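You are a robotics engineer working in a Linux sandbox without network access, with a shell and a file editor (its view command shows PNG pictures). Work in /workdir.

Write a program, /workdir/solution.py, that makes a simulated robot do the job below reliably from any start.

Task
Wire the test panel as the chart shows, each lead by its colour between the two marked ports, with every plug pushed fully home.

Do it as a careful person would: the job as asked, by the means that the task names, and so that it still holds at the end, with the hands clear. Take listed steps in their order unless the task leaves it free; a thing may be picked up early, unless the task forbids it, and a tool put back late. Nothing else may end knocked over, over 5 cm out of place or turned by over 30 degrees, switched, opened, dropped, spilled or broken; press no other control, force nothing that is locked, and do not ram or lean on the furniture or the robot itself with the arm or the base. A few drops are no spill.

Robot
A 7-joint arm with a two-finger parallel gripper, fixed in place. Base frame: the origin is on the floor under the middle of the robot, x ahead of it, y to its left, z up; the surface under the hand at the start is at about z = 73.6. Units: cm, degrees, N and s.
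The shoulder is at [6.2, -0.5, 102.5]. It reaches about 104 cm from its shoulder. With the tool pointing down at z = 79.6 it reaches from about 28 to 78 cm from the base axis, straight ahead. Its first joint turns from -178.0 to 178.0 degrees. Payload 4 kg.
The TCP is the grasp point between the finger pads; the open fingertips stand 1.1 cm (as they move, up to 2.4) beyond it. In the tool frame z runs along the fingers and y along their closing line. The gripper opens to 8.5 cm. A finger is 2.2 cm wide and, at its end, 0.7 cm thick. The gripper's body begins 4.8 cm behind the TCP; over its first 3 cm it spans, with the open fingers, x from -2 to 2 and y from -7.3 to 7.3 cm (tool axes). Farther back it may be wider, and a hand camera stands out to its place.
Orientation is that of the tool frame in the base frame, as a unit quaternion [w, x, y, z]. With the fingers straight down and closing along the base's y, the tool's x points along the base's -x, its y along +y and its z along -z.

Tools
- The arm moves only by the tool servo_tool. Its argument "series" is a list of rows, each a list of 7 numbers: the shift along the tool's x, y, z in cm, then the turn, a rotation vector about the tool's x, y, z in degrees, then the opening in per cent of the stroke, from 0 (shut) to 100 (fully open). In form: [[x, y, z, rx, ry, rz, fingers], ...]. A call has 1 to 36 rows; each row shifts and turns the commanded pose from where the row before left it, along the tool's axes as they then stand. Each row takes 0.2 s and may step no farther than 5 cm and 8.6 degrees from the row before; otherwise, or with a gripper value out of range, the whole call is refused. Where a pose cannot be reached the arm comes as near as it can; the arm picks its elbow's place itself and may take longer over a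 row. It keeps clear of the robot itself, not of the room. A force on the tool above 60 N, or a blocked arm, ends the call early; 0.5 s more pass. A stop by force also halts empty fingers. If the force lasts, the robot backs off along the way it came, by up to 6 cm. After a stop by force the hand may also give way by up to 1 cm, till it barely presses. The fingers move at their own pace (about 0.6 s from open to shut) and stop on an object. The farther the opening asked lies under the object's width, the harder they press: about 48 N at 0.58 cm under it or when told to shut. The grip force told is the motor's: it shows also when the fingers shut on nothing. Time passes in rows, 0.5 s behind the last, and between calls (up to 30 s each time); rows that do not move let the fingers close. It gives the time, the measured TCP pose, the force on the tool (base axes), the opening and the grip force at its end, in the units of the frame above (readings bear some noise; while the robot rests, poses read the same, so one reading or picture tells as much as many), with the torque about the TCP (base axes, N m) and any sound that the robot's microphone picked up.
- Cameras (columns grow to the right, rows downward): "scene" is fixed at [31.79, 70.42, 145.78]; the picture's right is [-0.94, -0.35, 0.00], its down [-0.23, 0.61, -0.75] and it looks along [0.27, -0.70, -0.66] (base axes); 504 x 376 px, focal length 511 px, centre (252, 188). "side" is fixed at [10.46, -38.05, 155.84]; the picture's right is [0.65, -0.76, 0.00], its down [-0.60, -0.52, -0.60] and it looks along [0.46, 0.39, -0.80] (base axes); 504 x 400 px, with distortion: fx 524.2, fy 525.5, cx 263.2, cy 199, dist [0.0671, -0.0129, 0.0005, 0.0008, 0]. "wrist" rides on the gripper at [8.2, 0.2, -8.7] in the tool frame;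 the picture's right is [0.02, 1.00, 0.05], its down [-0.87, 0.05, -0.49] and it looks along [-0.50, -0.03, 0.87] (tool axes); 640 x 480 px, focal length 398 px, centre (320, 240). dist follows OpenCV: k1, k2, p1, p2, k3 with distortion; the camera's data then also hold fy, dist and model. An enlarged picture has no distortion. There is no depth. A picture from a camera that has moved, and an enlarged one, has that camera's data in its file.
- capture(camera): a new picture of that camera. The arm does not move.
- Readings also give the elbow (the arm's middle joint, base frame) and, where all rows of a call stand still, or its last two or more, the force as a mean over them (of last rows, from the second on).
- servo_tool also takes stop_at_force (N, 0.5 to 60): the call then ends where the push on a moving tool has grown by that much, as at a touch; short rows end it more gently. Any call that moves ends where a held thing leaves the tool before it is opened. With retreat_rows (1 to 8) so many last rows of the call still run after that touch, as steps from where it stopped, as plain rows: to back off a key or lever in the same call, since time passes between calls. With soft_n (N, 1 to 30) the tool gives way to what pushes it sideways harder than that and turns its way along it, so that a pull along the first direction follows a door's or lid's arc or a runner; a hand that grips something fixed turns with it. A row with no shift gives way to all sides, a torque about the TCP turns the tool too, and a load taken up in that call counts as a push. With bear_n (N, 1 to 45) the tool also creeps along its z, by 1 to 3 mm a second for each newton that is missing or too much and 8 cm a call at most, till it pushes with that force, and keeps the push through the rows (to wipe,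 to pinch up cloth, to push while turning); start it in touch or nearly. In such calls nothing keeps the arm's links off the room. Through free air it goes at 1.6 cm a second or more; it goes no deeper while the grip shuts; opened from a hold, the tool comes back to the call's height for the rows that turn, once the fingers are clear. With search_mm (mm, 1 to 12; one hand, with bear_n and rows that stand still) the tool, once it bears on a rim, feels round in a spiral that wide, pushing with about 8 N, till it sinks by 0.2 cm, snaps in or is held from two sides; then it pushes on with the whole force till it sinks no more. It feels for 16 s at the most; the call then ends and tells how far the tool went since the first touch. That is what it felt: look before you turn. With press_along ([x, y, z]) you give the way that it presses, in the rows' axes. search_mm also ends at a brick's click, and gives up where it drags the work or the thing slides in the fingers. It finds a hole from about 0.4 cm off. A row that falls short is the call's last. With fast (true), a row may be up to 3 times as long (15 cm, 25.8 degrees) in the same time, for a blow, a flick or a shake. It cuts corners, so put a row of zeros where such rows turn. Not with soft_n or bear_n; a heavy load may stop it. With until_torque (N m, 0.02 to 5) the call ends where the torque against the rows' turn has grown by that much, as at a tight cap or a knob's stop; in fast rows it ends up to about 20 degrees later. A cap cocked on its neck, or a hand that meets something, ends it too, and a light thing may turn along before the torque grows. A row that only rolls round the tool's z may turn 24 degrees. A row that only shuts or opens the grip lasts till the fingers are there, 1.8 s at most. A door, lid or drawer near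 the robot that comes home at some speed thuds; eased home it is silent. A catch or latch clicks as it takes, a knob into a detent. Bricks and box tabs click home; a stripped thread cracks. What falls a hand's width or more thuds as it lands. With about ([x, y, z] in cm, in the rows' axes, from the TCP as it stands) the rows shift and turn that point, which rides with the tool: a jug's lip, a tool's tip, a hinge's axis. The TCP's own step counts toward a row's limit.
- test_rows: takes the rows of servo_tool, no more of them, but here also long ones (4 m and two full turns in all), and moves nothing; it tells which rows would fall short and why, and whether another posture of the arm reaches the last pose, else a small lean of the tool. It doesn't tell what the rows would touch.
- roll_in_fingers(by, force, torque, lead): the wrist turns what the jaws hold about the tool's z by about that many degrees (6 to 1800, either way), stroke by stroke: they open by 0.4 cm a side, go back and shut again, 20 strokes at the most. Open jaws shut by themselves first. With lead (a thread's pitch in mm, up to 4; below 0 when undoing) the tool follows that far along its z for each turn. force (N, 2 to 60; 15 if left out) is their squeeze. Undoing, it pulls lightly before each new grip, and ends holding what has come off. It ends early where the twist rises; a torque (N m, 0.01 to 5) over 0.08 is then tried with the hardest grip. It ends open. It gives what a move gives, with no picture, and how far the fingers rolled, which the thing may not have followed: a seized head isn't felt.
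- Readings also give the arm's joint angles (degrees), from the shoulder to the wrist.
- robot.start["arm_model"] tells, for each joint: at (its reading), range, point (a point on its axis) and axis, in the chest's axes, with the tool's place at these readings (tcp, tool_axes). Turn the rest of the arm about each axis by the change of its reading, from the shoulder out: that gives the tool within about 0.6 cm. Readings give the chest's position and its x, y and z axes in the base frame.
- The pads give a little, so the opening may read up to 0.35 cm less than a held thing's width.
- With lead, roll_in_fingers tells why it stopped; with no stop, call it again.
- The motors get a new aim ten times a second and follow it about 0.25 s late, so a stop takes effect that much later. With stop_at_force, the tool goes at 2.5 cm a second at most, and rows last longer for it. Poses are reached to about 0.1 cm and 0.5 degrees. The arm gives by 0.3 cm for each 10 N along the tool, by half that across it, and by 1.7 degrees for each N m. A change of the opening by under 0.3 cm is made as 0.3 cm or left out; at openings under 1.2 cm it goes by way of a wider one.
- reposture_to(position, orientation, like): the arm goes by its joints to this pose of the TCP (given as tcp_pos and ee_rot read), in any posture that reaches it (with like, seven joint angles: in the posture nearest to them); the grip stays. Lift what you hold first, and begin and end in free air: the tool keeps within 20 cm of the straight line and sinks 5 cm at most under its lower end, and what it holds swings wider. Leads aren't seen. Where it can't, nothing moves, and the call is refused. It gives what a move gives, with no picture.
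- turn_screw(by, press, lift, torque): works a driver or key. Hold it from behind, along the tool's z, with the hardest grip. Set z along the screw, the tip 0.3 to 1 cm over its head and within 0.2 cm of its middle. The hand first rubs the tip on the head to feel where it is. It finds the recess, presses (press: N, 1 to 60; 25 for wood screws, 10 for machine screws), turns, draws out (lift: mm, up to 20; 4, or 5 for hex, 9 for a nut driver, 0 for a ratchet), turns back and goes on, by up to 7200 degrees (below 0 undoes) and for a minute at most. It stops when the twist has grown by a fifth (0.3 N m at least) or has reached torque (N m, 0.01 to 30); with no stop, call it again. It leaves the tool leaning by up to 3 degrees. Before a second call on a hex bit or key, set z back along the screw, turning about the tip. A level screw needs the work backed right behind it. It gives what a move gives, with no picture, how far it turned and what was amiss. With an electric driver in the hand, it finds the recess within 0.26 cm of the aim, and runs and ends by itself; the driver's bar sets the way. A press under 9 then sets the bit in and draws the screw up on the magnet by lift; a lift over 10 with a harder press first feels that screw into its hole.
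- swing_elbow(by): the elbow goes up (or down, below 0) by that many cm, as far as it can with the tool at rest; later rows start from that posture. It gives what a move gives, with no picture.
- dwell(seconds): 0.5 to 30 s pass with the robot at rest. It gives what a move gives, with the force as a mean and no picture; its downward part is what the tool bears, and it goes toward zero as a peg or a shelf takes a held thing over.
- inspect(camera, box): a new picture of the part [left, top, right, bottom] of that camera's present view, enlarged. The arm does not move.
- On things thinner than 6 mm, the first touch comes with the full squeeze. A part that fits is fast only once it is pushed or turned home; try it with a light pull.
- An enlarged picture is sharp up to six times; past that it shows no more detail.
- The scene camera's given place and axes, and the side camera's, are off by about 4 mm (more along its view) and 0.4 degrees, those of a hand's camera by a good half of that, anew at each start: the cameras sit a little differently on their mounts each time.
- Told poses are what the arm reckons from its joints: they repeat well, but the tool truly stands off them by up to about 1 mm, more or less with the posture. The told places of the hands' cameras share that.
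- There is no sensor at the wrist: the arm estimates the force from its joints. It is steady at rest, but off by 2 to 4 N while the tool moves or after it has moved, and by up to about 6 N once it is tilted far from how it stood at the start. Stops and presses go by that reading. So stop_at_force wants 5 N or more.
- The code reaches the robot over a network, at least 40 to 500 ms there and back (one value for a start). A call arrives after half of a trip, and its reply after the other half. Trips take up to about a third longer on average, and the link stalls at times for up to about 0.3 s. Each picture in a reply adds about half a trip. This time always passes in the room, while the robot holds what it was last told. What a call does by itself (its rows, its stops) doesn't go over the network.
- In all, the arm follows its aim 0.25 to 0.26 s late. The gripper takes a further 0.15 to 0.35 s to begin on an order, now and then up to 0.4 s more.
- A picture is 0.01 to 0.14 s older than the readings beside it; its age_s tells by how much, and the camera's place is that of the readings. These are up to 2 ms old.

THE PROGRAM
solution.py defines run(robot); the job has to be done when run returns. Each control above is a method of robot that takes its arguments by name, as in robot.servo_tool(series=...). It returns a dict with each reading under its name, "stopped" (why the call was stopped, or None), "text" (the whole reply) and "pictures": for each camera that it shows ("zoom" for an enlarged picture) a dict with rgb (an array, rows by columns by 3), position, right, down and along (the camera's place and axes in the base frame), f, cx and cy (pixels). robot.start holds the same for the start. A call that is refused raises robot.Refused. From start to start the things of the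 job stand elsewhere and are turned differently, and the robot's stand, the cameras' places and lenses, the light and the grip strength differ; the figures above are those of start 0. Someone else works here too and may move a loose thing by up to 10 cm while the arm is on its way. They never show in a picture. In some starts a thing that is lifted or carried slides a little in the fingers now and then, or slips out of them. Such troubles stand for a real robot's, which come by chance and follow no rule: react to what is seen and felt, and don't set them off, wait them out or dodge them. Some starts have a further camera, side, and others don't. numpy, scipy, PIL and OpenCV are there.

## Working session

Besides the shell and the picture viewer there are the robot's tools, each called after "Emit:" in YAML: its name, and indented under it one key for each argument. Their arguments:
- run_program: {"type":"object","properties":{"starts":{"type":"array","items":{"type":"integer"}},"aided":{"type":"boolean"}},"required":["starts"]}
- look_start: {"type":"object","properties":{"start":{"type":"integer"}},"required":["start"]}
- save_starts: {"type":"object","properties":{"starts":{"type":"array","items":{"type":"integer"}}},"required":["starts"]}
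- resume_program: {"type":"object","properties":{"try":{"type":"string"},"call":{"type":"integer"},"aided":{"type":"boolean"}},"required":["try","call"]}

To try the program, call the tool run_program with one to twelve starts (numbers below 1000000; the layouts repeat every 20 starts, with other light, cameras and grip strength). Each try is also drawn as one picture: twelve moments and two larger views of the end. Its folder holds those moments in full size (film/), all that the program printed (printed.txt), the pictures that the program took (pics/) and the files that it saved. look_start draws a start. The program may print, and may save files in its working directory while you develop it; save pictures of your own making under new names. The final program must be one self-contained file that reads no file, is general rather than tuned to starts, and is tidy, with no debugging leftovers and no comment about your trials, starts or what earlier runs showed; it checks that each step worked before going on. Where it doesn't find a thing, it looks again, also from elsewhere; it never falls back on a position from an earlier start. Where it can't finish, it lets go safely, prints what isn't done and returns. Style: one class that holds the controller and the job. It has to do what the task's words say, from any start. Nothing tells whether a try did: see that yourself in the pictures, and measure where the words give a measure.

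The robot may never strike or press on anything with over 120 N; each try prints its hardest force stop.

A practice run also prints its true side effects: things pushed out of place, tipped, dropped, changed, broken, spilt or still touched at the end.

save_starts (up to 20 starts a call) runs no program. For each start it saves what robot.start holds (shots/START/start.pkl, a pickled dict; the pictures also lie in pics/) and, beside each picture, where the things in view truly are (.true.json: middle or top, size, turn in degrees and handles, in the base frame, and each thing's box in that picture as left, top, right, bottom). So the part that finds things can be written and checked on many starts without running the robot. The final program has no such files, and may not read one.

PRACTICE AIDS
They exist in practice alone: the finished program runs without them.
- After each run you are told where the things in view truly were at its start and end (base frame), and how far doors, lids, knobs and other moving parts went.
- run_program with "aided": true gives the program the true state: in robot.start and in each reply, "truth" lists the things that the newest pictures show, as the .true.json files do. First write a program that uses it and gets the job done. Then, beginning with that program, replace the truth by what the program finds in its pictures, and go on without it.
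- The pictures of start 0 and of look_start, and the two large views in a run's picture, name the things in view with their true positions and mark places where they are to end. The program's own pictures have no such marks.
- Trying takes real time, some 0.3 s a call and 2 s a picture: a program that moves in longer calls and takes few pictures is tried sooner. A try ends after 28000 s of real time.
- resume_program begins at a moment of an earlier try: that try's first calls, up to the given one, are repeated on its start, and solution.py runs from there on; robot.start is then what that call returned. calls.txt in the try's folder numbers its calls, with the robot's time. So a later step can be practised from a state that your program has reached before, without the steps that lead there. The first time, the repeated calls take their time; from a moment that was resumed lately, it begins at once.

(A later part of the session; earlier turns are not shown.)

View /workdir/v/scene0.png

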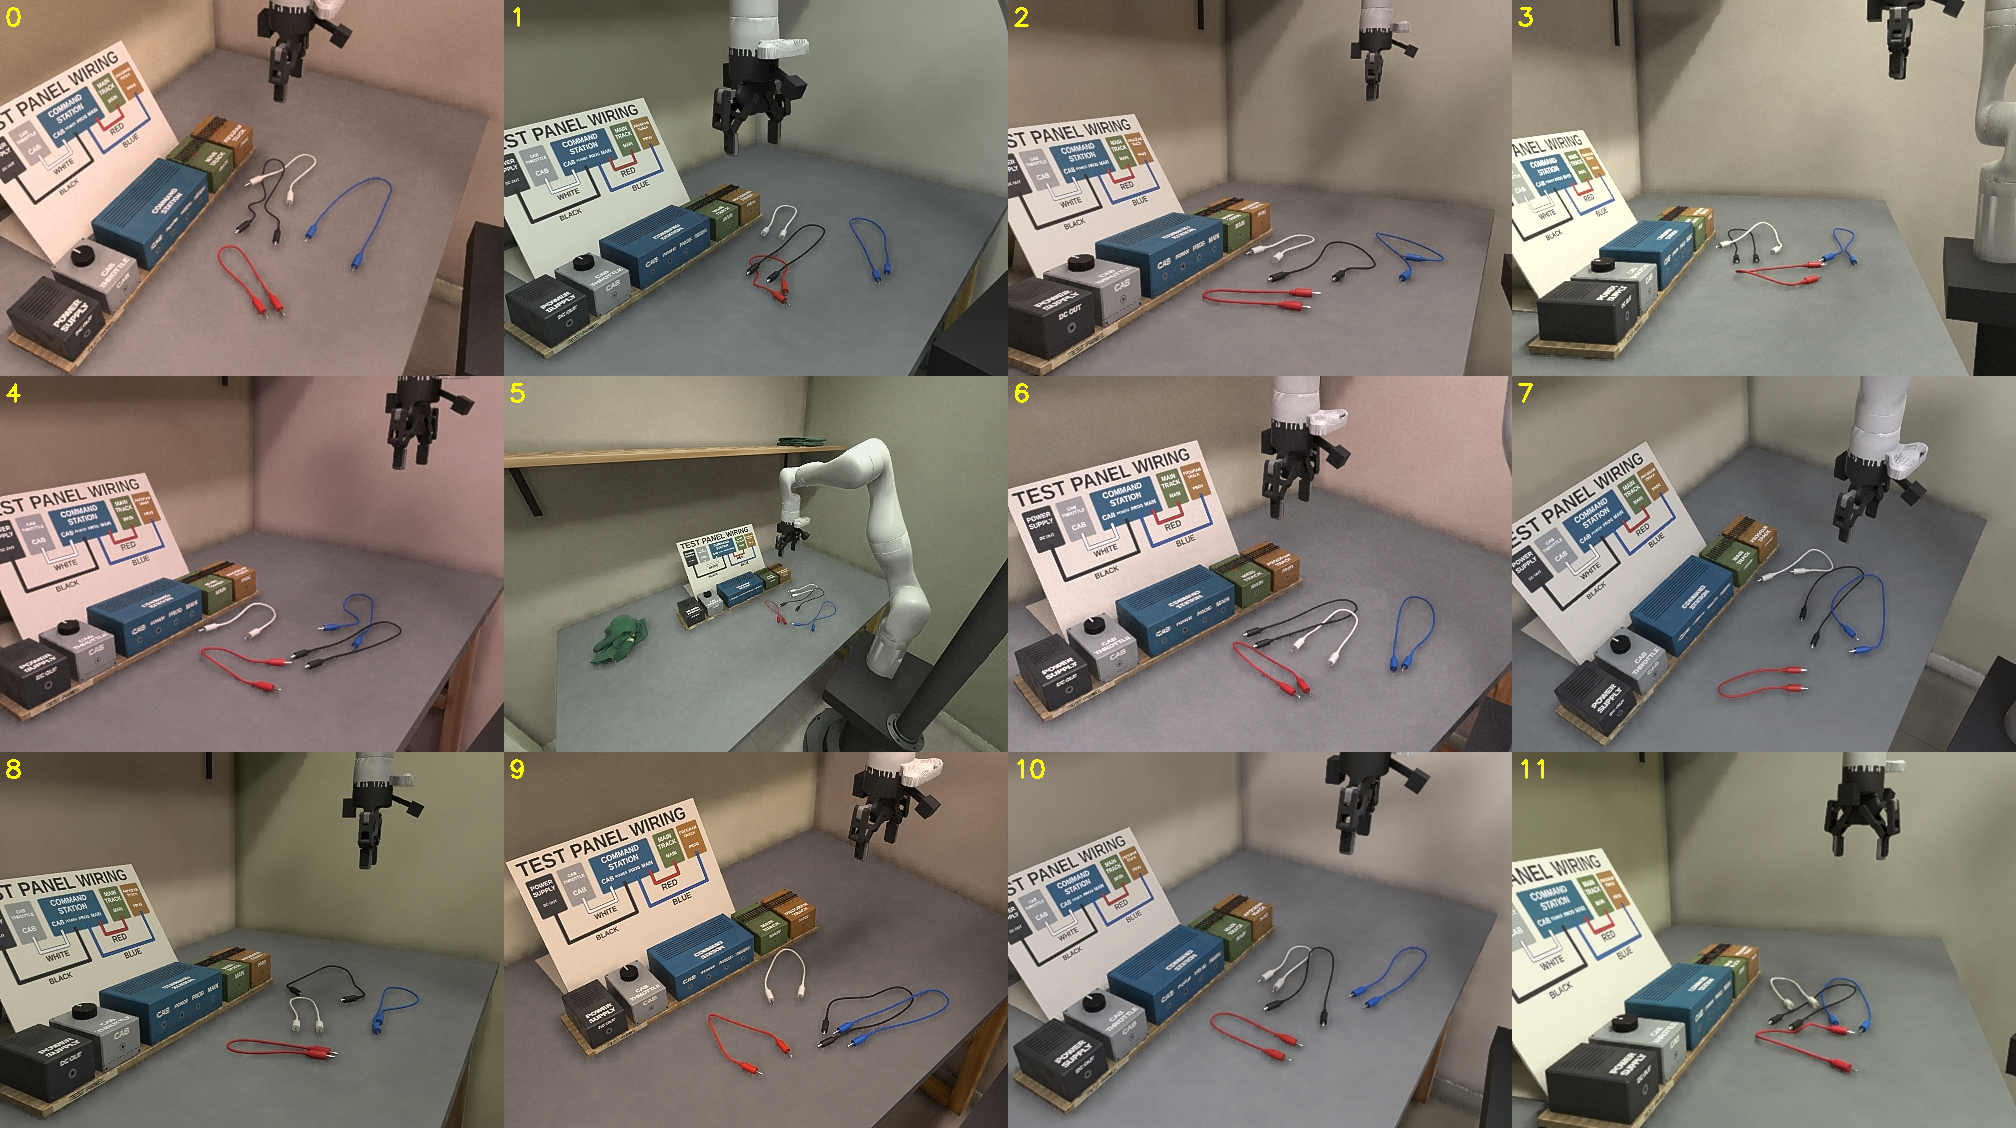

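View /workdir/v/scene1.png

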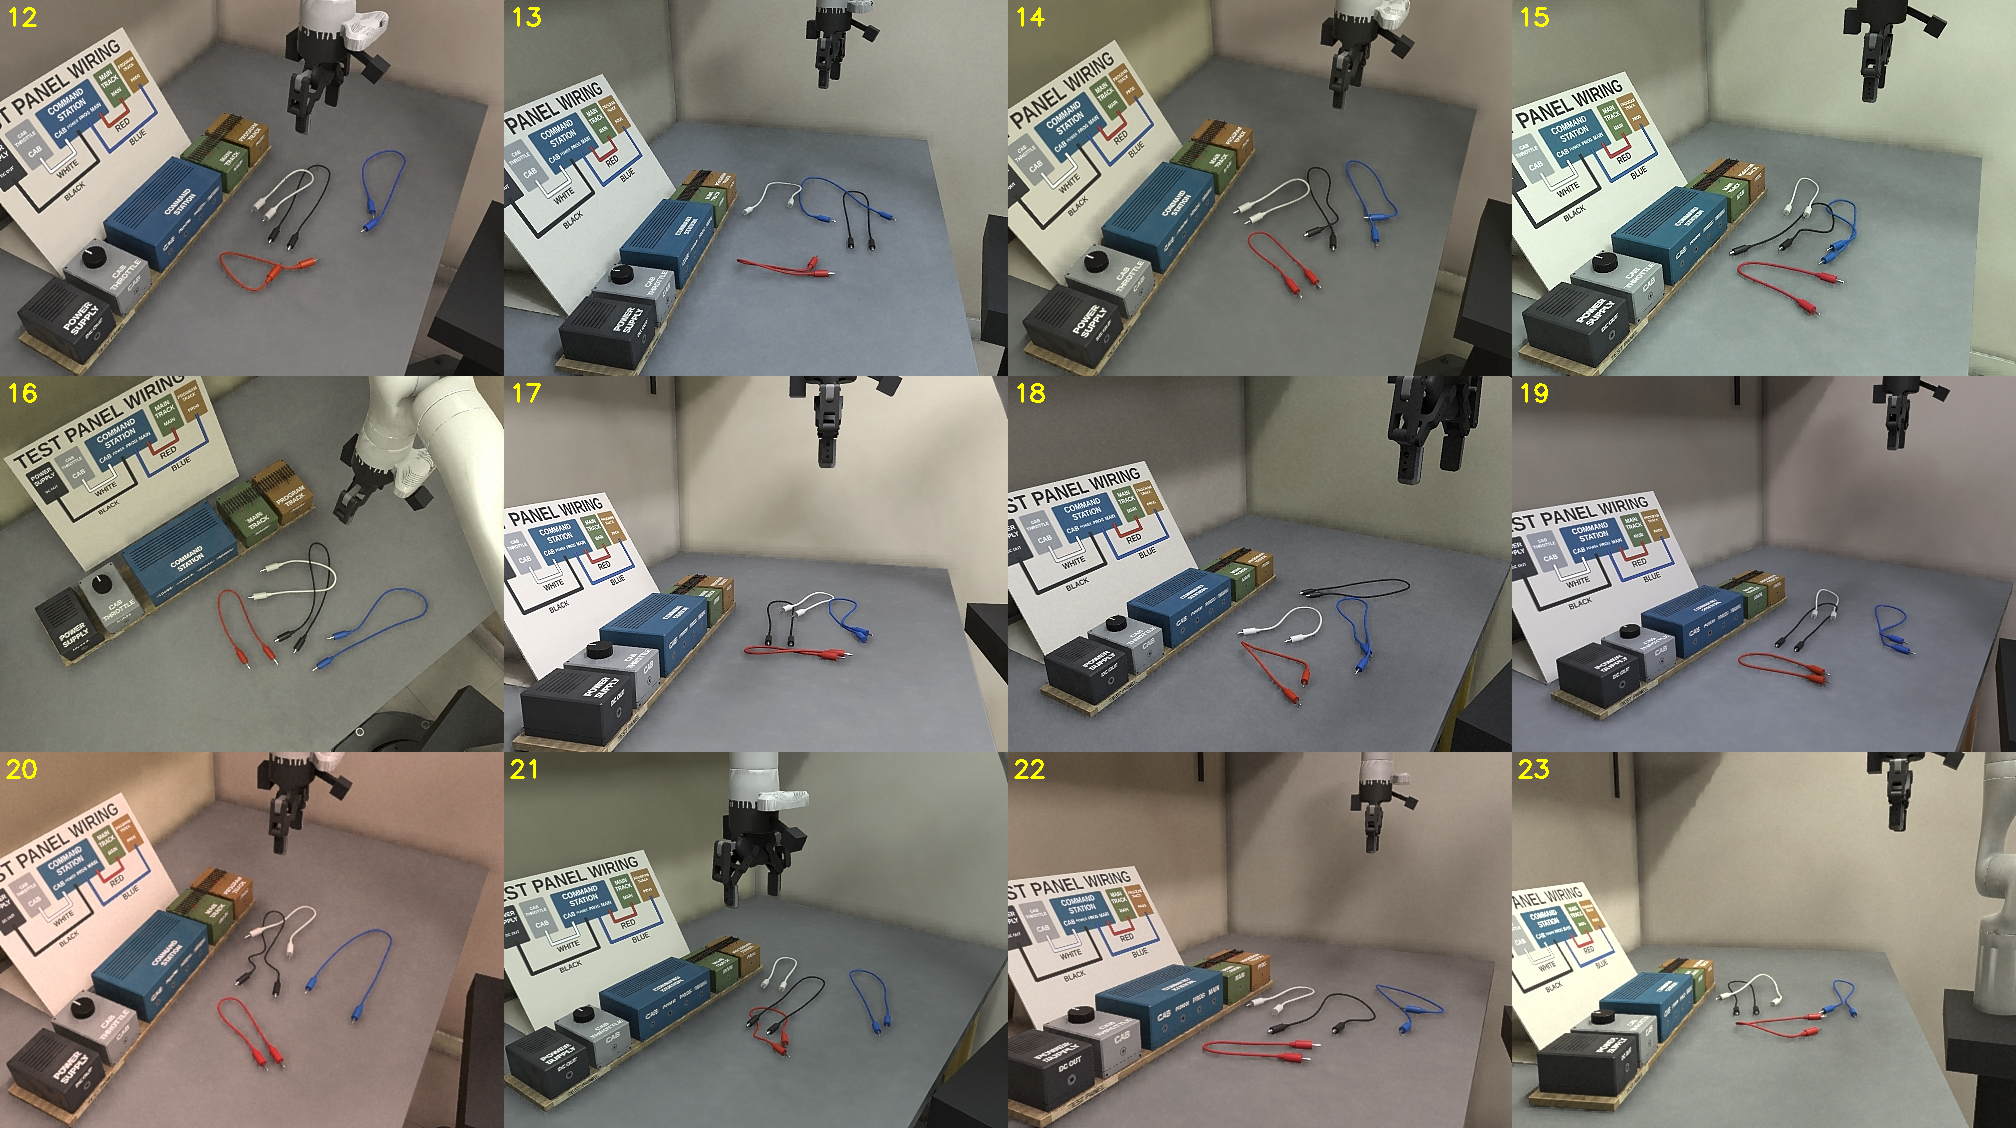

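View /workdir/v/wrist0.png

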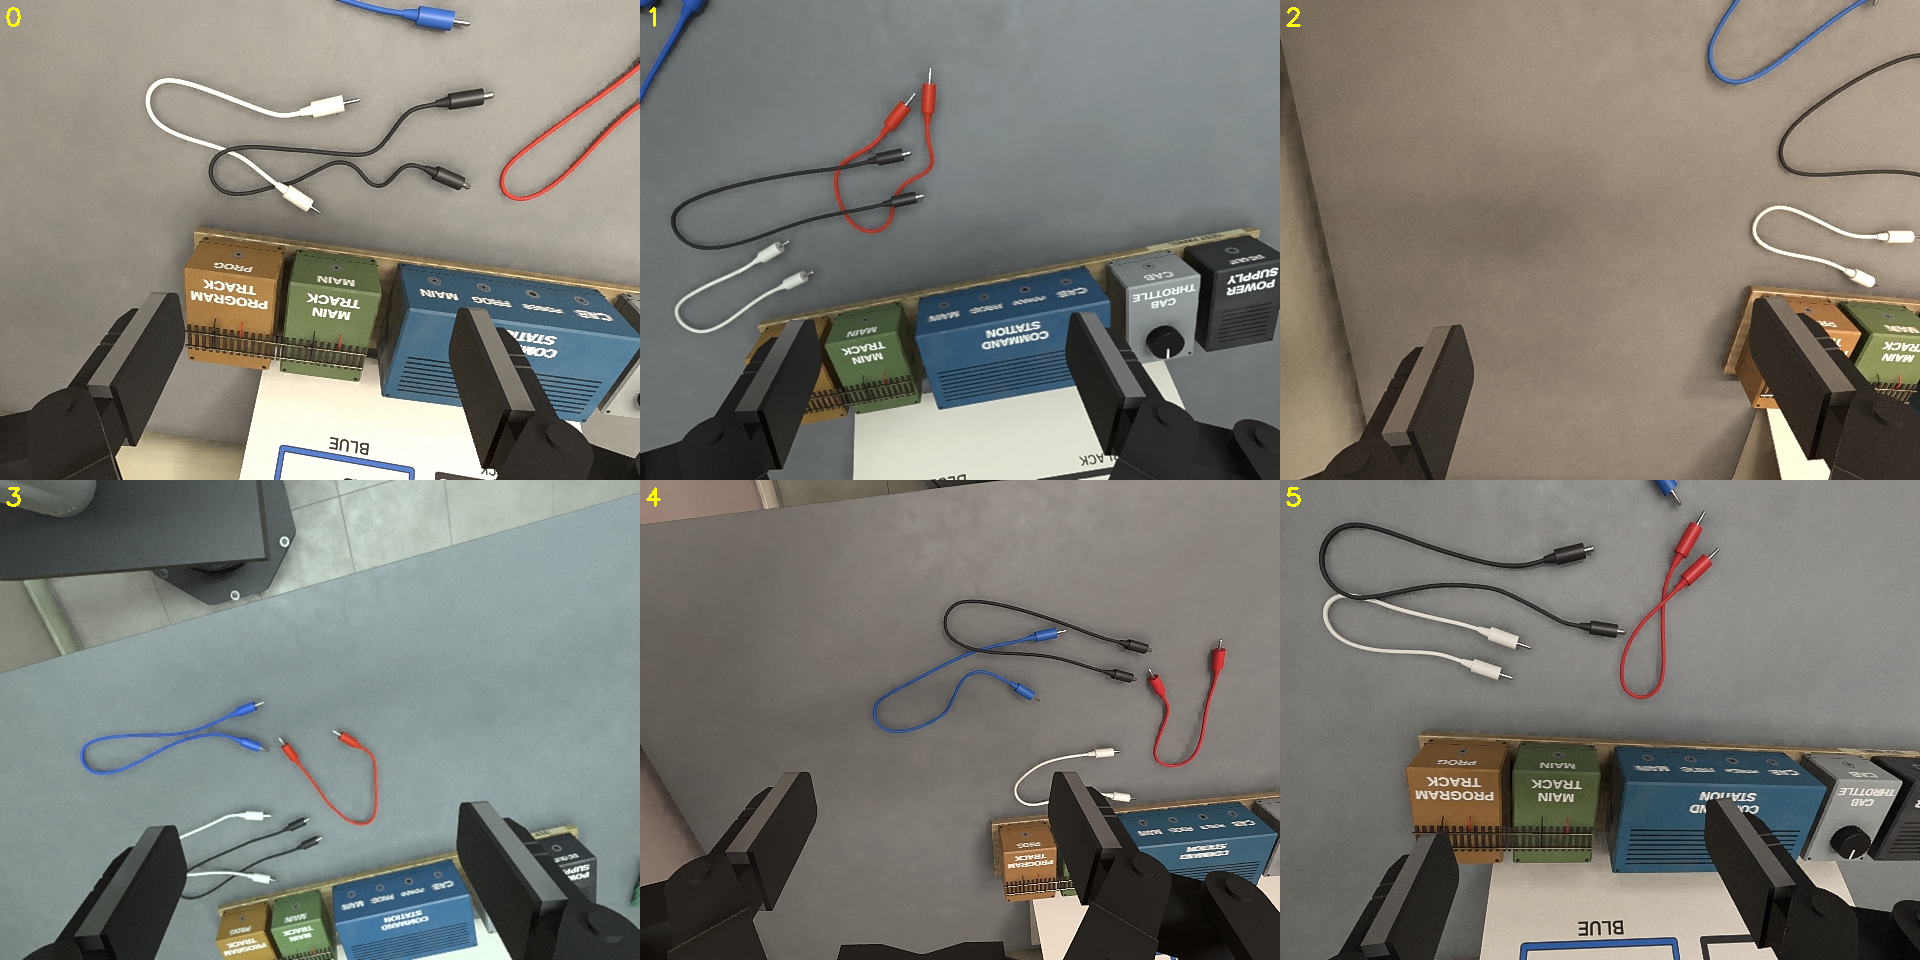

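```bash
cd /workdir; python3 -c "
import json,pickle,numpy as np
from scipy.spatial.transform import Rotation as R
np.set_printoptions(precision=2,suppress=True)
for i in range(20):
    d=pickle.load(open(f'shots/{i}/start.pkl','rb'))
    t=json.load(open(f'shots/{i}/pics/000_scene.true.json'))['things']
    w=d['pictures']['wrist']; q=d['ee_rot']; M=R.from_quat(q[1:]+q[:1]).as_matrix()
    print(i,d['tcp_pos'],d['joint angles'],'cam',M.T@(w['position']-d['tcp_pos']),M.T@w['along'],w['f'],w['rgb'].shape,w.get('dist'),d['pictures']['scene']['rgb'].shape)
    for x in t:
        if x['name'] in('test panel',): print('   ',x['name'],x['centre'],x['size'],x['yaw'],x['foot_top_z'])
    print('   ',[(x['name'][:3],*x['centre'],x['tilt']) for x in t if 'plug' in x['name']], set(tuple(x['size']) for x in t if 'plug' in x['name']))
"
```

```text
0 [54.2, -5.69, 101.19] [20.3, 29.5, 44.7, 80.9, -20.8, 77.9, -155.2] cam [ 8.25  0.17 -8.7 ] [-0.5  -0.03  0.87] 398.1 (480, 640, 3) None (376, 504, 3)
    test panel [74.6, 11.2, 78.1] [62.8, 12.6, 9.0] -96.0 [73.6, 82.6]
    [('bla', 51.7, 5.2, 74.3, 90), ('bla', 58.7, 5.1, 74.3, 90), ('whi', 52.7, -6.0, 74.3, 90), ('whi', 61.5, -8.7, 74.3, 89), ('red', 46.7, 20.1, 74.3, 90), ('red', 49.2, 21.6, 74.3, 90), ('blu', 36.1, 6.1, 74.3, 90), ('blu', 45.9, 1.9, 74.3, 90)] {(1.4, 1.4, 5.2), (1.4, 1.4, 4.8)}
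1 [45.48, 32.52, 102.86] [36.5, 28.9, -5.0, 71.4, 2.5, 79.9, 138.7] cam [ 8.51 -0.01 -8.67] [-0.43  0.04  0.9 ] 372.9 (480, 640, 3) None (376, 504, 3)
    test panel [64.9, 39.9, 79.0] [57.7, 11.5, 8.3] -79.0 [74.8, 83.1]
    [('bla', 45.4, 27.3, 75.5, 90), ('bla', 49.7, 28.4, 75.7, 85), ('whi', 55.4, 14.0, 75.5, 90), ('whi', 59.0, 15.9, 75.6, 95), ('red', 41.4, 28.5, 75.5, 90), ('red', 39.9, 31.3, 75.5, 88), ('blu', 31.9, 9.6, 75.5, 90), ('blu', 31.9, 13.2, 75.5, 90)] {(1.2, 1.2, 4.8), (1.2, 1.2, 4.4)}
2 [44.69, -30.91, 104.01] [-26.1, 26.6, 21.0, 74.2, -9.3, 80.9, -133.5] cam [ 7.46 -0.19 -8.2 ] [-0.45  0.01  0.89] 406.7 (480, 640, 3) None (376, 504, 3)
    [('bla', 46.2, 7.8, 74.2, 90), ('bla', 56.5, 11.2, 74.1, 90), ('whi', 58.9, 2.2, 74.1, 90), ('whi', 64.1, -0.7, 74.1, 90), ('red', 50.5, 16.5, 74.1, 90), ('red', 51.1, 21.7, 74.2, 90), ('blu', 33.8, -5.6, 74.1, 90), ('blu', 35.0, 4.6, 74.2, 90)] {(1.4, 1.4, 5.3), (1.4, 1.4, 4.8)}
3 [26.82, 26.37, 112.24] [51.0, 3.0, -0.5, 89.4, 0.0, 87.6, 128.4] cam [ 7.57  0.43 -8.07] [-0.36  0.    0.93] 353.7 (480, 640, 3) None (376, 504, 3)
    [('bla', 53.4, 21.8, 75.6, 90), ('bla', 57.1, 23.4, 75.6, 90), ('whi', 51.2, 15.8, 75.6, 90), ('whi', 63.3, 15.2, 75.6, 90), ('red', 41.0, 21.9, 75.6, 90), ('red', 39.9, 30.0, 75.6, 90), ('blu', 34.3, 17.1, 75.6, 90), ('blu', 39.6, 16.9, 75.6, 86)] {(1.3, 1.3, 4.5), (1.3, 1.3, 4.9)}
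4 [42.09, -12.51, 107.11] [13.3, 11.0, 40.2, 91.8, -7.2, 79.8, -152.3] cam [ 7.81  0.59 -8.71] [-0.43  0.04  0.9 ] 340.2 (480, 640, 3) None (376, 504, 3)
    [('bla', 44.2, 11.9, 73.9, 90), ('bla', 48.1, 10.9, 73.9, 90), ('whi', 59.9, 11.1, 73.9, 90), ('whi', 67.9, 15.5, 74.0, 93), ('red', 49.1, 15.9, 74.0, 90), ('red', 45.5, 23.1, 74.0, 93), ('blu', 42.9, 0.3, 73.9, 90), ('blu', 50.5, -1.6, 73.9, 90)] {(1.3, 1.3, 4.5), (1.3, 1.3, 4.9)}
5 [54.06, -5.6, 101.0] [20.4, 29.3, 44.4, 81.5, -20.6, 77.4, -155.3] cam [ 8.11  0.42 -8.05] [-0.4   0.06  0.91] 342.7 (480, 640, 3) None (376, 504, 3)
    test panel [72.1, 7.8, 77.6] [63.3, 12.7, 9.1] -99.0 [73.1, 82.2]
    [('bla', 44.5, -4.6, 73.8, 90), ('bla', 51.5, -1.9, 73.8, 90), ('whi', 51.6, -11.7, 73.8, 90), ('whi', 54.6, -13.9, 73.8, 90), ('red', 46.6, 7.7, 73.8, 90), ('red', 43.9, 6.7, 73.8, 90), ('blu', 32.6, 1.3, 73.8, 90), ('blu', 39.1, 4.2, 73.8, 90)] {(1.4, 1.4, 5.3), (1.4, 1.4, 4.8)}
6 [53.76, -8.16, 102.33] [16.9, 28.7, 44.0, 79.6, -19.9, 79.5, -152.9] cam [ 8.41 -0.12 -8.42] [-0.4  -0.    0.92] 365.5 (480, 640, 3) None (376, 504, 3)
    test panel [72.3, 2.8, 78.6] [60.9, 12.2, 8.7] -102.0 [74.3, 83.0]
    [('bla', 55.1, -2.1, 74.9, 90), ('bla', 58.7, -3.9, 74.9, 90), ('whi', 41.9, -5.5, 74.9, 90), ('whi', 49.4, -5.5, 74.9, 90), ('red', 42.8, 3.5, 74.9, 90), ('red', 44.5, 5.7, 74.9, 90), ('blu', 30.3, -12.4, 74.9, 90), ('blu', 32.1, -10.6, 74.9, 90)] {(1.3, 1.3, 4.6), (1.3, 1.3, 5.1)}
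7 [45.93, 1.97, 103.9] [-40.9, 24.9, -64.0, 91.0, 22.7, 78.4, 154.3] cam [ 8.41  0.19 -8.7 ] [-0.38 -0.05  0.92] 353.8 (480, 640, 3) None (376, 504, 3)
    test panel [75.1, 20.9, 78.0] [63.5, 12.7, 9.1] -82.0 [73.4, 82.6]
    [('bla', 48.5, 7.9, 74.1, 90), ('bla', 54.9, 3.4, 74.1, 90), ('whi', 63.8, -7.0, 74.1, 90), ('whi', 68.7, -0.2, 74.1, 91), ('red', 47.3, 16.9, 74.1, 90), ('red', 44.8, 20.2, 74.1, 90), ('blu', 39.5, 4.1, 74.1, 90), ('blu', 43.6, 1.4, 74.1, 90)] {(1.4, 1.4, 5.3), (1.4, 1.4, 4.8)}
8 [48.26, -25.01, 102.0] [-10.1, 28.0, 33.8, 78.2, -15.5, 78.3, -136.1] cam [ 8.01  0.6  -8.43] [-0.44  0.03  0.9 ] 363.8 (480, 640, 3) None (376, 504, 3)
    [('bla', 50.2, -22.8, 73.7, 90), ('bla', 62.1, -23.6, 73.7, 90), ('whi', 53.0, -6.6, 73.7, 90), ('whi', 57.1, -5.6, 73.7, 90), ('red', 50.4, 2.6, 73.7, 90), ('red', 50.7, 4.2, 73.7, 90), ('blu', 43.1, -13.6, 73.7, 90), ('blu', 43.2, -9.3, 73.7, 90)] {(1.3, 1.3, 4.7), (1.3, 1.3, 5.2)}
9 [49.89, -2.32, 107.97] [130.7, -46.3, 82.5, 80.7, 47.1, 101.9, 141.0] cam [ 7.92 -0.1  -8.16] [-0.41  0.    0.91] 347.7 (480, 640, 3) None (376, 504, 3)
    [('bla', 43.2, 15.4, 74.6, 90), ('bla', 46.1, 12.5, 74.6, 90), ('whi', 55.8, 8.7, 74.6, 90), ('whi', 59.7, 14.3, 74.6, 90), ('red', 48.3, 22.4, 74.6, 90), ('red', 49.4, 30.3, 74.6, 90), ('blu', 39.2, 11.0, 74.6, 90), ('blu', 43.2, 10.4, 74.6, 90)] {(1.3, 1.3, 4.7), (1.3, 1.3, 5.1)}
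10 [45.68, -5.54, 109.0] [119.4, -41.9, 79.7, 86.2, 41.8, 99.6, 145.3] cam [ 8.2   0.29 -8.52] [-0.46  0.05  0.89] 361.1 (480, 640, 3) None (376, 504, 3)
    [('bla', 46.4, 0.0, 74.6, 90), ('bla', 56.6, 1.0, 74.6, 90), ('whi', 58.4, -5.4, 74.6, 90), ('whi', 62.0, -7.1, 74.6, 90), ('red', 49.9, 8.4, 74.6, 90), ('red', 50.3, 12.8, 74.7, 94), ('blu', 39.4, -8.4, 74.6, 90), ('blu', 42.8, -10.5, 74.6, 90)] {(1.4, 1.4, 5.4), (1.4, 1.4, 4.9)}
11 [18.33, -42.14, 102.29] [-73.5, 19.1, 0.5, 87.5, -0.2, 73.4, -105.9] cam [ 7.82 -0.49 -8.74] [-0.35 -0.    0.94] 396.1 (480, 640, 3) None (376, 504, 3)
    test panel [50.4, -54.8, 77.9] [59.5, 11.9, 8.5] -150.0 [73.6, 82.2]
    [('bla', 36.8, -41.1, 74.3, 90), ('bla', 37.5, -45.1, 74.3, 90), ('whi', 26.9, -45.1, 74.3, 88), ('whi', 31.0, -47.7, 74.4, 96), ('red', 33.5, -34.2, 74.3, 87), ('red', 42.9, -27.0, 74.3, 92), ('blu', 29.3, -32.2, 74.3, 90), ('blu', 31.1, -37.3, 74.3, 90)] {(1.3, 1.3, 4.5), (1.3, 1.3, 5.0)}
12 [42.88, 19.45, 104.39] [0.3, 19.5, -38.1, 87.7, 12.2, 77.0, 140.4] cam [ 7.55  0.12 -8.38] [-0.5   0.01  0.87] 364.4 (480, 640, 3) None (376, 504, 3)
    test panel [67.2, 31.9, 79.0] [64.7, 12.9, 9.3] -84.0 [74.3, 83.6]
    [('bla', 44.7, 21.3, 75.0, 90), ('bla', 48.7, 21.9, 75.0, 90), ('whi', 52.5, 17.8, 75.0, 90), ('whi', 55.9, 16.8, 75.1, 90), ('red', 39.7, 24.4, 75.0, 90), ('red', 43.6, 29.6, 75.0, 90), ('blu', 34.3, 9.3, 75.0, 90), ('blu', 36.1, 4.4, 75.0, 90)] {(1.4, 1.4, 5.4), (1.4, 1.4, 4.9)}
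13 [53.16, -11.26, 100.77] [12.6, 29.2, 42.7, 81.4, -19.8, 77.0, -149.1] cam [ 7.56 -0.31 -8.69] [-0.35 -0.04  0.94] 403.6 (480, 640, 3) None (376, 504, 3)
    [('bla', 37.0, 10.3, 74.7, 90), ('bla', 40.9, 11.3, 74.7, 90), ('whi', 57.3, 0.3, 74.7, 90), ('whi', 64.7, 7.7, 74.8, 96), ('red', 45.6, 20.6, 74.7, 90), ('red', 43.1, 23.4, 74.7, 90), ('blu', 36.3, -2.3, 74.7, 90), ('blu', 48.1, 4.2, 74.7, 90)] {(1.2, 1.2, 4.3), (1.2, 1.2, 4.7)}
14 [45.65, 5.42, 102.52] [-35.9, 25.9, -64.2, 92.8, 23.9, 76.5, 148.2] cam [ 7.95 -0.44 -8.14] [-0.38  0.03  0.92] 369.6 (480, 640, 3) None (376, 504, 3)
    test panel [73.4, 28.1, 79.5] [64.5, 12.9, 9.2] -86.0 [74.8, 84.1]
    [('bla', 46.4, 15.1, 75.6, 90), ('bla', 42.0, 16.0, 75.5, 90), ('whi', 58.7, 16.9, 75.5, 90), ('whi', 62.3, 15.1, 75.5, 90), ('red', 42.2, 26.4, 75.5, 90), ('red', 44.4, 29.8, 75.5, 90), ('blu', 36.4, 5.4, 75.5, 90), ('blu', 35.0, 11.0, 75.6, 88)] {(1.4, 1.4, 5.4), (1.4, 1.4, 4.9)}
15 [45.64, -5.29, 104.41] [46.9, 33.8, 90.5, 93.4, -33.8, 87.5, -134.6] cam [ 8.21  0.43 -8.64] [-0.39 -0.03  0.92] 394.8 (480, 640, 3) None (376, 504, 3)
    test panel [77.3, 7.5, 78.0] [61.5, 12.3, 8.8] -93.0 [73.6, 82.4]
    [('bla', 58.9, -1.9, 74.3, 90), ('bla', 66.3, 2.8, 74.2, 90), ('whi', 58.4, -15.6, 74.3, 87), ('whi', 62.7, -15.3, 74.2, 90), ('red', 48.7, 6.0, 74.2, 90), ('red', 50.1, 14.8, 74.3, 93), ('blu', 50.3, 0.1, 74.2, 90), ('blu', 49.8, -4.6, 74.3, 90)] {(1.3, 1.3, 4.7), (1.3, 1.3, 5.1)}
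16 [52.16, -15.21, 103.06] [6.7, 28.2, 41.2, 78.0, -18.4, 80.5, -145.8] cam [ 7.76  0.56 -8.57] [-0.42 -0.07  0.9 ] 367.7 (480, 640, 3) None (376, 504, 3)
    test panel [78.1, 6.9, 78.0] [64.0, 12.8, 9.2] -102.0 [73.4, 82.6]
    [('bla', 46.9, 3.7, 74.1, 90), ('bla', 50.3, 4.7, 74.1, 90), ('whi', 60.2, 1.6, 74.1, 90), ('whi', 62.7, -5.0, 74.1, 90), ('red', 50.1, 9.4, 74.1, 90), ('red', 53.6, 13.8, 74.1, 90), ('blu', 40.7, 3.7, 74.1, 90), ('blu', 42.0, -3.2, 74.1, 90)] {(1.4, 1.4, 5.3), (1.4, 1.4, 4.9)}
17 [48.78, 23.95, 106.28] [12.9, 27.6, -27.8, 70.5, 12.5, 84.8, 141.0] cam [ 8.09  0.19 -8.2 ] [-0.46  0.04  0.89] 389.9 (480, 640, 3) None (376, 504, 3)
    test panel [75.6, 20.8, 77.4] [57.6, 11.5, 8.3] -97.0 [73.3, 81.5]
    [('bla', 53.7, 12.6, 73.9, 90), ('bla', 57.7, 12.7, 73.9, 90), ('whi', 52.7, -2.7, 73.9, 90), ('whi', 55.5, -5.3, 73.9, 90), ('red', 46.8, 18.7, 74.0, 93), ('red', 45.6, 17.2, 73.9, 89), ('blu', 40.6, 6.6, 73.9, 89), ('blu', 40.9, 9.6, 73.9, 90)] {(1.2, 1.2, 4.8), (1.2, 1.2, 4.4)}
18 [19.83, 31.96, 111.91] [66.1, 4.7, -0.3, 88.1, 0.0, 87.2, 113.6] cam [ 7.59 -0.33 -8.34] [-0.46 -0.04  0.89] 353.7 (480, 640, 3) None (376, 504, 3)
    [('bla', 55.2, 7.0, 75.6, 90), ('bla', 57.3, 6.9, 75.6, 90), ('whi', 46.0, 23.5, 75.6, 90), ('whi', 54.1, 27.9, 75.6, 90), ('red', 36.9, 31.4, 75.6, 90), ('red', 35.3, 36.3, 75.6, 90), ('blu', 32.5, 22.3, 75.7, 83), ('blu', 34.7, 17.6, 75.6, 90)] {(1.2, 1.2, 4.2), (1.2, 1.2, 4.7)}
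19 [40.44, -21.73, 110.98] [-7.3, 13.6, 33.6, 80.9, -7.5, 87.7, -139.6] cam [ 7.66 -0.3  -8.15] [-0.43 -0.06  0.9 ] 371.2 (480, 640, 3) None (376, 504, 3)
    [('bla', 51.6, 6.3, 73.9, 90), ('bla', 55.6, 6.2, 73.9, 90), ('whi', 49.7, -10.9, 73.9, 90), ('whi', 53.9, -10.1, 73.9, 90), ('red', 45.5, 13.7, 73.9, 90), ('red', 44.4, 16.8, 74.0, 95), ('blu', 34.7, -4.3, 73.9, 90), ('blu', 33.0, -0.2, 73.9, 90)] {(1.2, 1.2, 4.3), (1.2, 1.2, 4.8)}
```

Emit:
look_start:
  start: 16

```text
clock: 0.0
tcp_pos: [52.16, -15.21, 103.06]
ee_rot: [0.0, 0.0, 1.0, 0.0]
contact_force: [0.0, 0.0, 0.0]
torque: [0.0, 0.0, 0.0]
finger_gap: 8.52
grip_force: 0.0
joint angles: [6.7, 28.2, 41.2, 78.0, -18.4, 80.5, -145.8]
elbow: [26.21, 1.71, 139.4]
chest position: [0.01, 0.01, 102.48]
chest axes: [[1.0, 0.0001, 0.0], [-0.0001, 1.0, 0.0], [0.0, 0.0, 1.0]]
pictures: runs/002_start16/pics/000_scene.png, runs/002_start16/pics/000_wrist.png, runs/002_start16/pics/000_side.png
```

```bash
cd /workdir; mkdir -p dev; cat > dev/base.py <<'EOF'
import numpy as np, cv2, pickle, time
from scipy.spatial.transform import Rotation as Rot
np.set_printoptions(precision=3, suppress=True, linewidth=200)
def tool_R(head, pitch=0.0):
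    """tool -x points along heading `head` (deg); pitch>0 swings the fingers forward"""
    R0=np.diag([-1.,1.,-1.])
    return Rot.from_euler('z',head,degrees=True).as_matrix()@Rot.from_euler('y',-pitch,degrees=True).as_matrix()@R0
class B:
    def __init__(s,robot):
        s.r=robot; s.take(robot.start); s.cp=s.p.copy(); s.cR=s.R.copy(); s.g=min(100,s.last['finger_gap']/8.5*100); s.n=0
    def take(s,o):
        s.last=o
        if 'tcp_pos' in o:
            s.p=np.array(o['tcp_pos'],float); q=o['ee_rot']; s.R=Rot.from_quat([q[1],q[2],q[3],q[0]]).as_matrix()
        return o
    def move(s,p,R=None,g=None,step=3.,turn=8.,hold=0,**kw):
        p=np.array(p,float); R=s.cR if R is None else R
        if g is not None: s.g=g
        rv=Rot.from_matrix(s.cR.T@R).as_rotvec(degrees=True)
        n=max(1,int(np.ceil(max(np.linalg.norm(p-s.cp)/step,np.linalg.norm(rv)/turn))))
        rows=[];Rc=s.cR.copy()
        for i in range(n):
            rows.append([*map(float,Rc.T@(p-s.cp)/n),*map(float,rv/n),float(s.g)]); Rc=Rc@Rot.from_rotvec(rv/n,degrees=True).as_matrix()
        rows+=[[0,0,0,0,0,0,float(s.g)]]*hold
        for i in range(0,len(rows),36):
            t=time.time(); o=s.take(s.r.servo_tool(series=rows[i:i+36],**kw))
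        s.cp=p;s.cR=R
        print('move',p,'->',s.p,'rerr',Rot.from_matrix(s.R.T@R).as_rotvec(degrees=True),o['joint angles'],'F',o['contact_force'],o['finger_gap'],o['stopped'],'t',o['clock'],'real %.1f'%(time.time()-t))
        return o
    def snap(s,name,cam='wrist',box=None):
        o=s.r.capture(camera=cam) if box is None else s.r.inspect(camera=cam,box=[int(b) for b in box])
        pic=dict(list(o['pictures'].values())[0]); pic['tcp']=s.p; pic['R']=s.R; pic['truth']=o.get('truth')
        pickle.dump(pic,open(name+'.pkl','wb')); s.o=o
        return pic
def proj(pic,P):
    d=np.asarray(P,float)-pic['position']; z=d@pic['along']
    return np.stack([pic['cx']+pic['f']*(d@pic['right'])/z,pic['cy']+pic['f']*(d@pic['down'])/z],-1)
EOF
cat > dev/e1.py <<'EOF'
def run(robot):
    b=B(robot)
    print(robot.start.get('truth'))
    o=b.move([50,8,105],tool_R(-6,0)); print(o['text'],o.keys(),o['pictures'].keys())
    b.snap('top'); print(b.o['text'],b.o.keys())
    b.move([52,5,100],tool_R(-6,35)); b.snap('chart')
    b.snap('chartz',box=[160,200,480,440]); print(b.o['text'],{k:(v if k!='rgb' else v.shape) for k,v in b.o['pictures']['zoom'].items()})
    b.move([60,-10,84],tool_R(-6,20)); b.snap('p1')
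    b.move([61,0,84],tool_R(-6,20)); b.snap('p2')
    b.snap('p2z',box=[160,120,480,360])
    b.move([62,12,84],tool_R(-6,20)); b.snap('p3')
    b.snap('p3z',box=[160,120,480,360])
    b.move([64,30,84],tool_R(-6,20)); b.snap('p4')
    b.snap('p4z',box=[160,120,480,360])
EOF
cat dev/base.py dev/e1.py > solution.py
```

```text
(no output)
```

Emit:
run_program:
  starts: [0]
  aided: true

```text
start 0: the program ran to its end; ended at 14 s after 16 calls; force stops 0; side effects: none; picture: runs/003_start0/film.png
truly, at the start (base frame, cm): black patch lead middle [57.7, -6.9, 74.1]; black patch plug middle [51.7, 5.2, 74.3], turned 11.0 degrees; black patch plug middle [58.7, 5.1, 74.3], turned -21.0 degrees; white patch lead middle [54.5, -16.1, 74.0]; white patch plug middle [52.7, -6.0, 74.3], turned -166.0 degrees; white patch plug middle [61.5, -8.7, 74.3], turned 146.0 degrees; red patch lead middle [55.2, 14.8, 74.0]; red patch plug middle [46.7, 20.1, 74.3], turned -132.0 degrees; red patch plug middle [49.2, 21.6, 74.3], turned -130.0 degrees; blue patch lead middle [38.2, -9.6, 73.9]; blue patch plug middle [36.1, 6.1, 74.3], turned 171.0 degrees; blue patch plug middle [45.9, 1.9, 74.3], turned 173.0 degrees; test panel middle [74.6, 11.2, 78.1], turned -96.0 degrees; wiring chart middle [92.4, 5.3, 86.0], turned -100.0 degrees
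truly, at the end (base frame, cm): black patch lead middle [57.7, -6.9, 74.1]; black patch plug middle [51.7, 5.2, 74.3], turned 11.0 degrees; black patch plug middle [58.7, 5.1, 74.3], turned -21.0 degrees; white patch lead middle [54.5, -16.1, 74.0]; white patch plug middle [52.7, -6.0, 74.3], turned -166.0 degrees; white patch plug middle [61.5, -8.7, 74.3], turned 146.0 degrees; red patch lead middle [55.2, 14.8, 74.0]; red patch plug middle [46.7, 20.1, 74.3], turned -132.0 degrees; red patch plug middle [49.2, 21.6, 74.3], turned -130.0 degrees; blue patch lead middle [38.2, -9.6, 73.9]; blue patch plug middle [36.1, 6.1, 74.3], turned 171.0 degrees; blue patch plug middle [45.9, 1.9, 74.3], turned 173.0 degrees; test panel middle [74.6, 11.2, 78.1], turned -96.0 degrees; wiring chart middle [92.4, 5.3, 86.0], turned -100.0 degrees; green club t-shirt middle [88.3, 64.5, 76.8], its own corners (two of the hem, then the upper outer ends) [[96.2, 63.9, 73.8], [88.9, 64.1, 73.8], [84.7, 74.9, 73.7], [92.7, 56.2, 73.7]], the middle of its top edge [80.3, 67.9, 74.1], 21% lying open
4.3], 'size': [1.4, 1.4, 5.2], 'yaw': 171.0, 'tilt': 90, 'foot_top_z': [73.4, 75.2]}, {'name': 'blue patch plug', 'centre': [45.9, 1.9, 74.3], 'size': [1.4, 1.4, 5.2], 'yaw': 173.0, 'tilt': 90, 'foot_top_z': [73.4, 75.2]}, {'name': 'test panel', 'centre': [74.6, 11.2, 78.1], 'size': [62.8, 12.6, 9.0], 'yaw': -96.0, 'tilt': 0, 'foot_top_z': [73.6, 82.6]}, {'name': 'wiring chart', 'centre': [92.4, 5.3, 86.0], 'size': [39.2, 18.0, 24.8], 'yaw': -100.0, 'tilt': 0, 'foot_top_z': [73.6, 98.4]}]
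move [ 50.   8. 105.] -> [ 49.95   8.06 105.06] rerr [-0.217  0.241  0.155] [47.7, 25.4, 57.8, 83.7, -21.2, 82.4, -175.5] F [0.2, -0.1, -0.2] 8.53 None t 1.6 real 0.7
clock: 1.6
tcp_pos: [49.95, 8.06, 105.06]
ee_rot: [0.002, 0.051, 0.999, -0.002]
contact_force: [0.2, -0.1, -0.2]
torque: [0.14, 0.0, -0.22]
finger_gap: 8.53
grip_force: 0.0
joint angles: [47.7, 25.4, 57.8, 83.7, -21.2, 82.4, -175.5]
elbow: [19.1, 13.1, 140.31]
joints allow a turn about the tool's z of: [30.0, -360.0]
chest position: [0.01, 0.02, 102.47]
chest axes: [[1.0, 0.0, 0.0], [0.0, 1.0, 0.0], [0.0, 0.0, 1.0]] dict_keys(['stopped', 'text', 'clock', 'tcp_pos', 'ee_rot', 'contact_force', 'torque', 'finger_gap', 'grip_force', 'joint angles', 'elbow', "joints allow a turn about the tool's z of", 'chest position', 'chest axes', 'truth', 'pictures']) dict_keys([])
taken dict_keys(['stopped', 'text', 'taken', 'truth', 'pictures'])
move [ 52.   5. 100.] -> [51.95  5.05 99.94] rerr [-0.137  0.098  0.03 ] [82.9, 16.0, 84.8, 123.4, -29.0, 22.0, -165.5] F [-2.0, 0.8, 2.0] 8.53 None t 3.6 real 0.8
2.00 times; it has an f, cx and cy of its own {'position': array([ 40.34,   6.53, 102.38]), 'right': array([ 0.116,  0.992, -0.057]), 'down': array([0.429, 0.001, 0.903]), 'along': array([ 0.896, -0.129, -0.425]), 'f': 796.3, 'cx': 320.0, 'cy': 80.0, 'age_s': 0.047, 'rgb': (480, 640, 3)}
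move [ 60. -10.  84.] -> [59.98 -9.96 83.94] rerr [ 0.117  0.069 -0.077] [17.0, 40.6, 43.8, 106.2, -59.7, 34.9, -123.3] F [-1.5, 0.5, 0.6] 8.53 None t 6.4 real 1.0
move [61.  0. 84.] -> [61.02  0.11 83.95] rerr [-0.016  0.074 -0.17 ] [31.9, 41.9, 47.1, 105.9, -56.9, 33.5, -138.3] F [0.1, 0.8, 0.2] 8.53 None t 8.0 real 0.7
move [62. 12. 84.] -> [61.98 12.03 83.94] rerr [-0.002 -0.038 -0.056] [47.8, 46.6, 52.2, 100.3, -52.9, 36.9, -157.8] F [0.1, 0.5, 0.9] 8.53 None t 10.1 real 0.7
move [64. 30. 84.] -> [63.96 30.03 83.95] rerr [ 0.117  0.069 -0.077] [67.2, 71.2, 82.8, 79.4, -72.1, 66.7, -175.1] F [-1.4, 0.1, 0.5] 8.53 None t 13.4 real 1.3
```

```bash
cd /workdir; ls runs/003_start0 runs/003_start0/pics; cat runs/003_start0/calls.txt | cut -c1-150; cat > dev/mont.py <<'EOF'
import sys,cv2,numpy as np,pickle,os
def mont(files,out,c=3,w=640):
    ims=[]
    for f in files:
        im=cv2.imread(f) if not f.endswith('.pkl') else pickle.load(open(f,'rb'))['rgb'][:,:,::-1].copy()
        h=w*3//4; s=min(w/im.shape[1],h/im.shape[0]); im=cv2.resize(im,None,fx=s,fy=s,interpolation=cv2.INTER_AREA)
        z=np.zeros((h,w,3),np.uint8); z[:min(h,im.shape[0]),:min(w,im.shape[1])]=im[:h,:w]
        cv2.putText(z,os.path.basename(f)[:-4],(5,18),0,0.55,(0,255,255),2); ims.append(z)
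    while len(ims)%c: ims.append(np.zeros_like(ims[0]))
    cv2.imwrite(out,np.vstack([np.hstack(ims[k:k+c]) for k in range(0,len(ims),c)]))
if __name__=='__main__':
    mont(sys.argv[4:],sys.argv[1],int(sys.argv[2]),int(sys.argv[3]))
EOF
python3 dev/mont.py v/m.jpg 3 640 $(ls runs/003_start0/pics/*.png | tail -9)
```

```text
runs/003_start0:
calls.txt
chart.pkl
chartz.pkl
film
film.png
p1.pkl
p2.pkl
p2z.pkl
p3.pkl
p3z.pkl
p4.pkl
p4z.pkl
pics
printed.txt
solution.py
top.pkl

runs/003_start0/pics:
000_scene.json
000_scene.png
000_side.json
000_side.png
000_wrist.json
000_wrist.png
002_wrist.json
002_wrist.png
004_wrist.json
004_wrist.png
005_zoom.json
005_zoom.png
008_wrist.json
008_wrist.png
010_wrist.json
010_wrist.png
011_zoom.json
011_zoom.png
013_wrist.json
013_wrist.png
014_zoom.json
014_zoom.png
017_wrist.json
017_wrist.png
018_zoom.json
018_zoom.png
1 1.6 s servo_tool
2 1.7 s capture
3 3.6 s servo_tool
4 3.7 s capture
5 3.9 s inspect
6 6.4 s servo_tool
7 6.5 s capture
8 8.0 s servo_tool
9 8.2 s capture
10 8.4 s inspect
11 10.1 s servo_tool
12 10.2 s capture
13 10.5 s inspect
14 13.4 s servo_tool
15 13.5 s capture
16 13.8 s inspect
```

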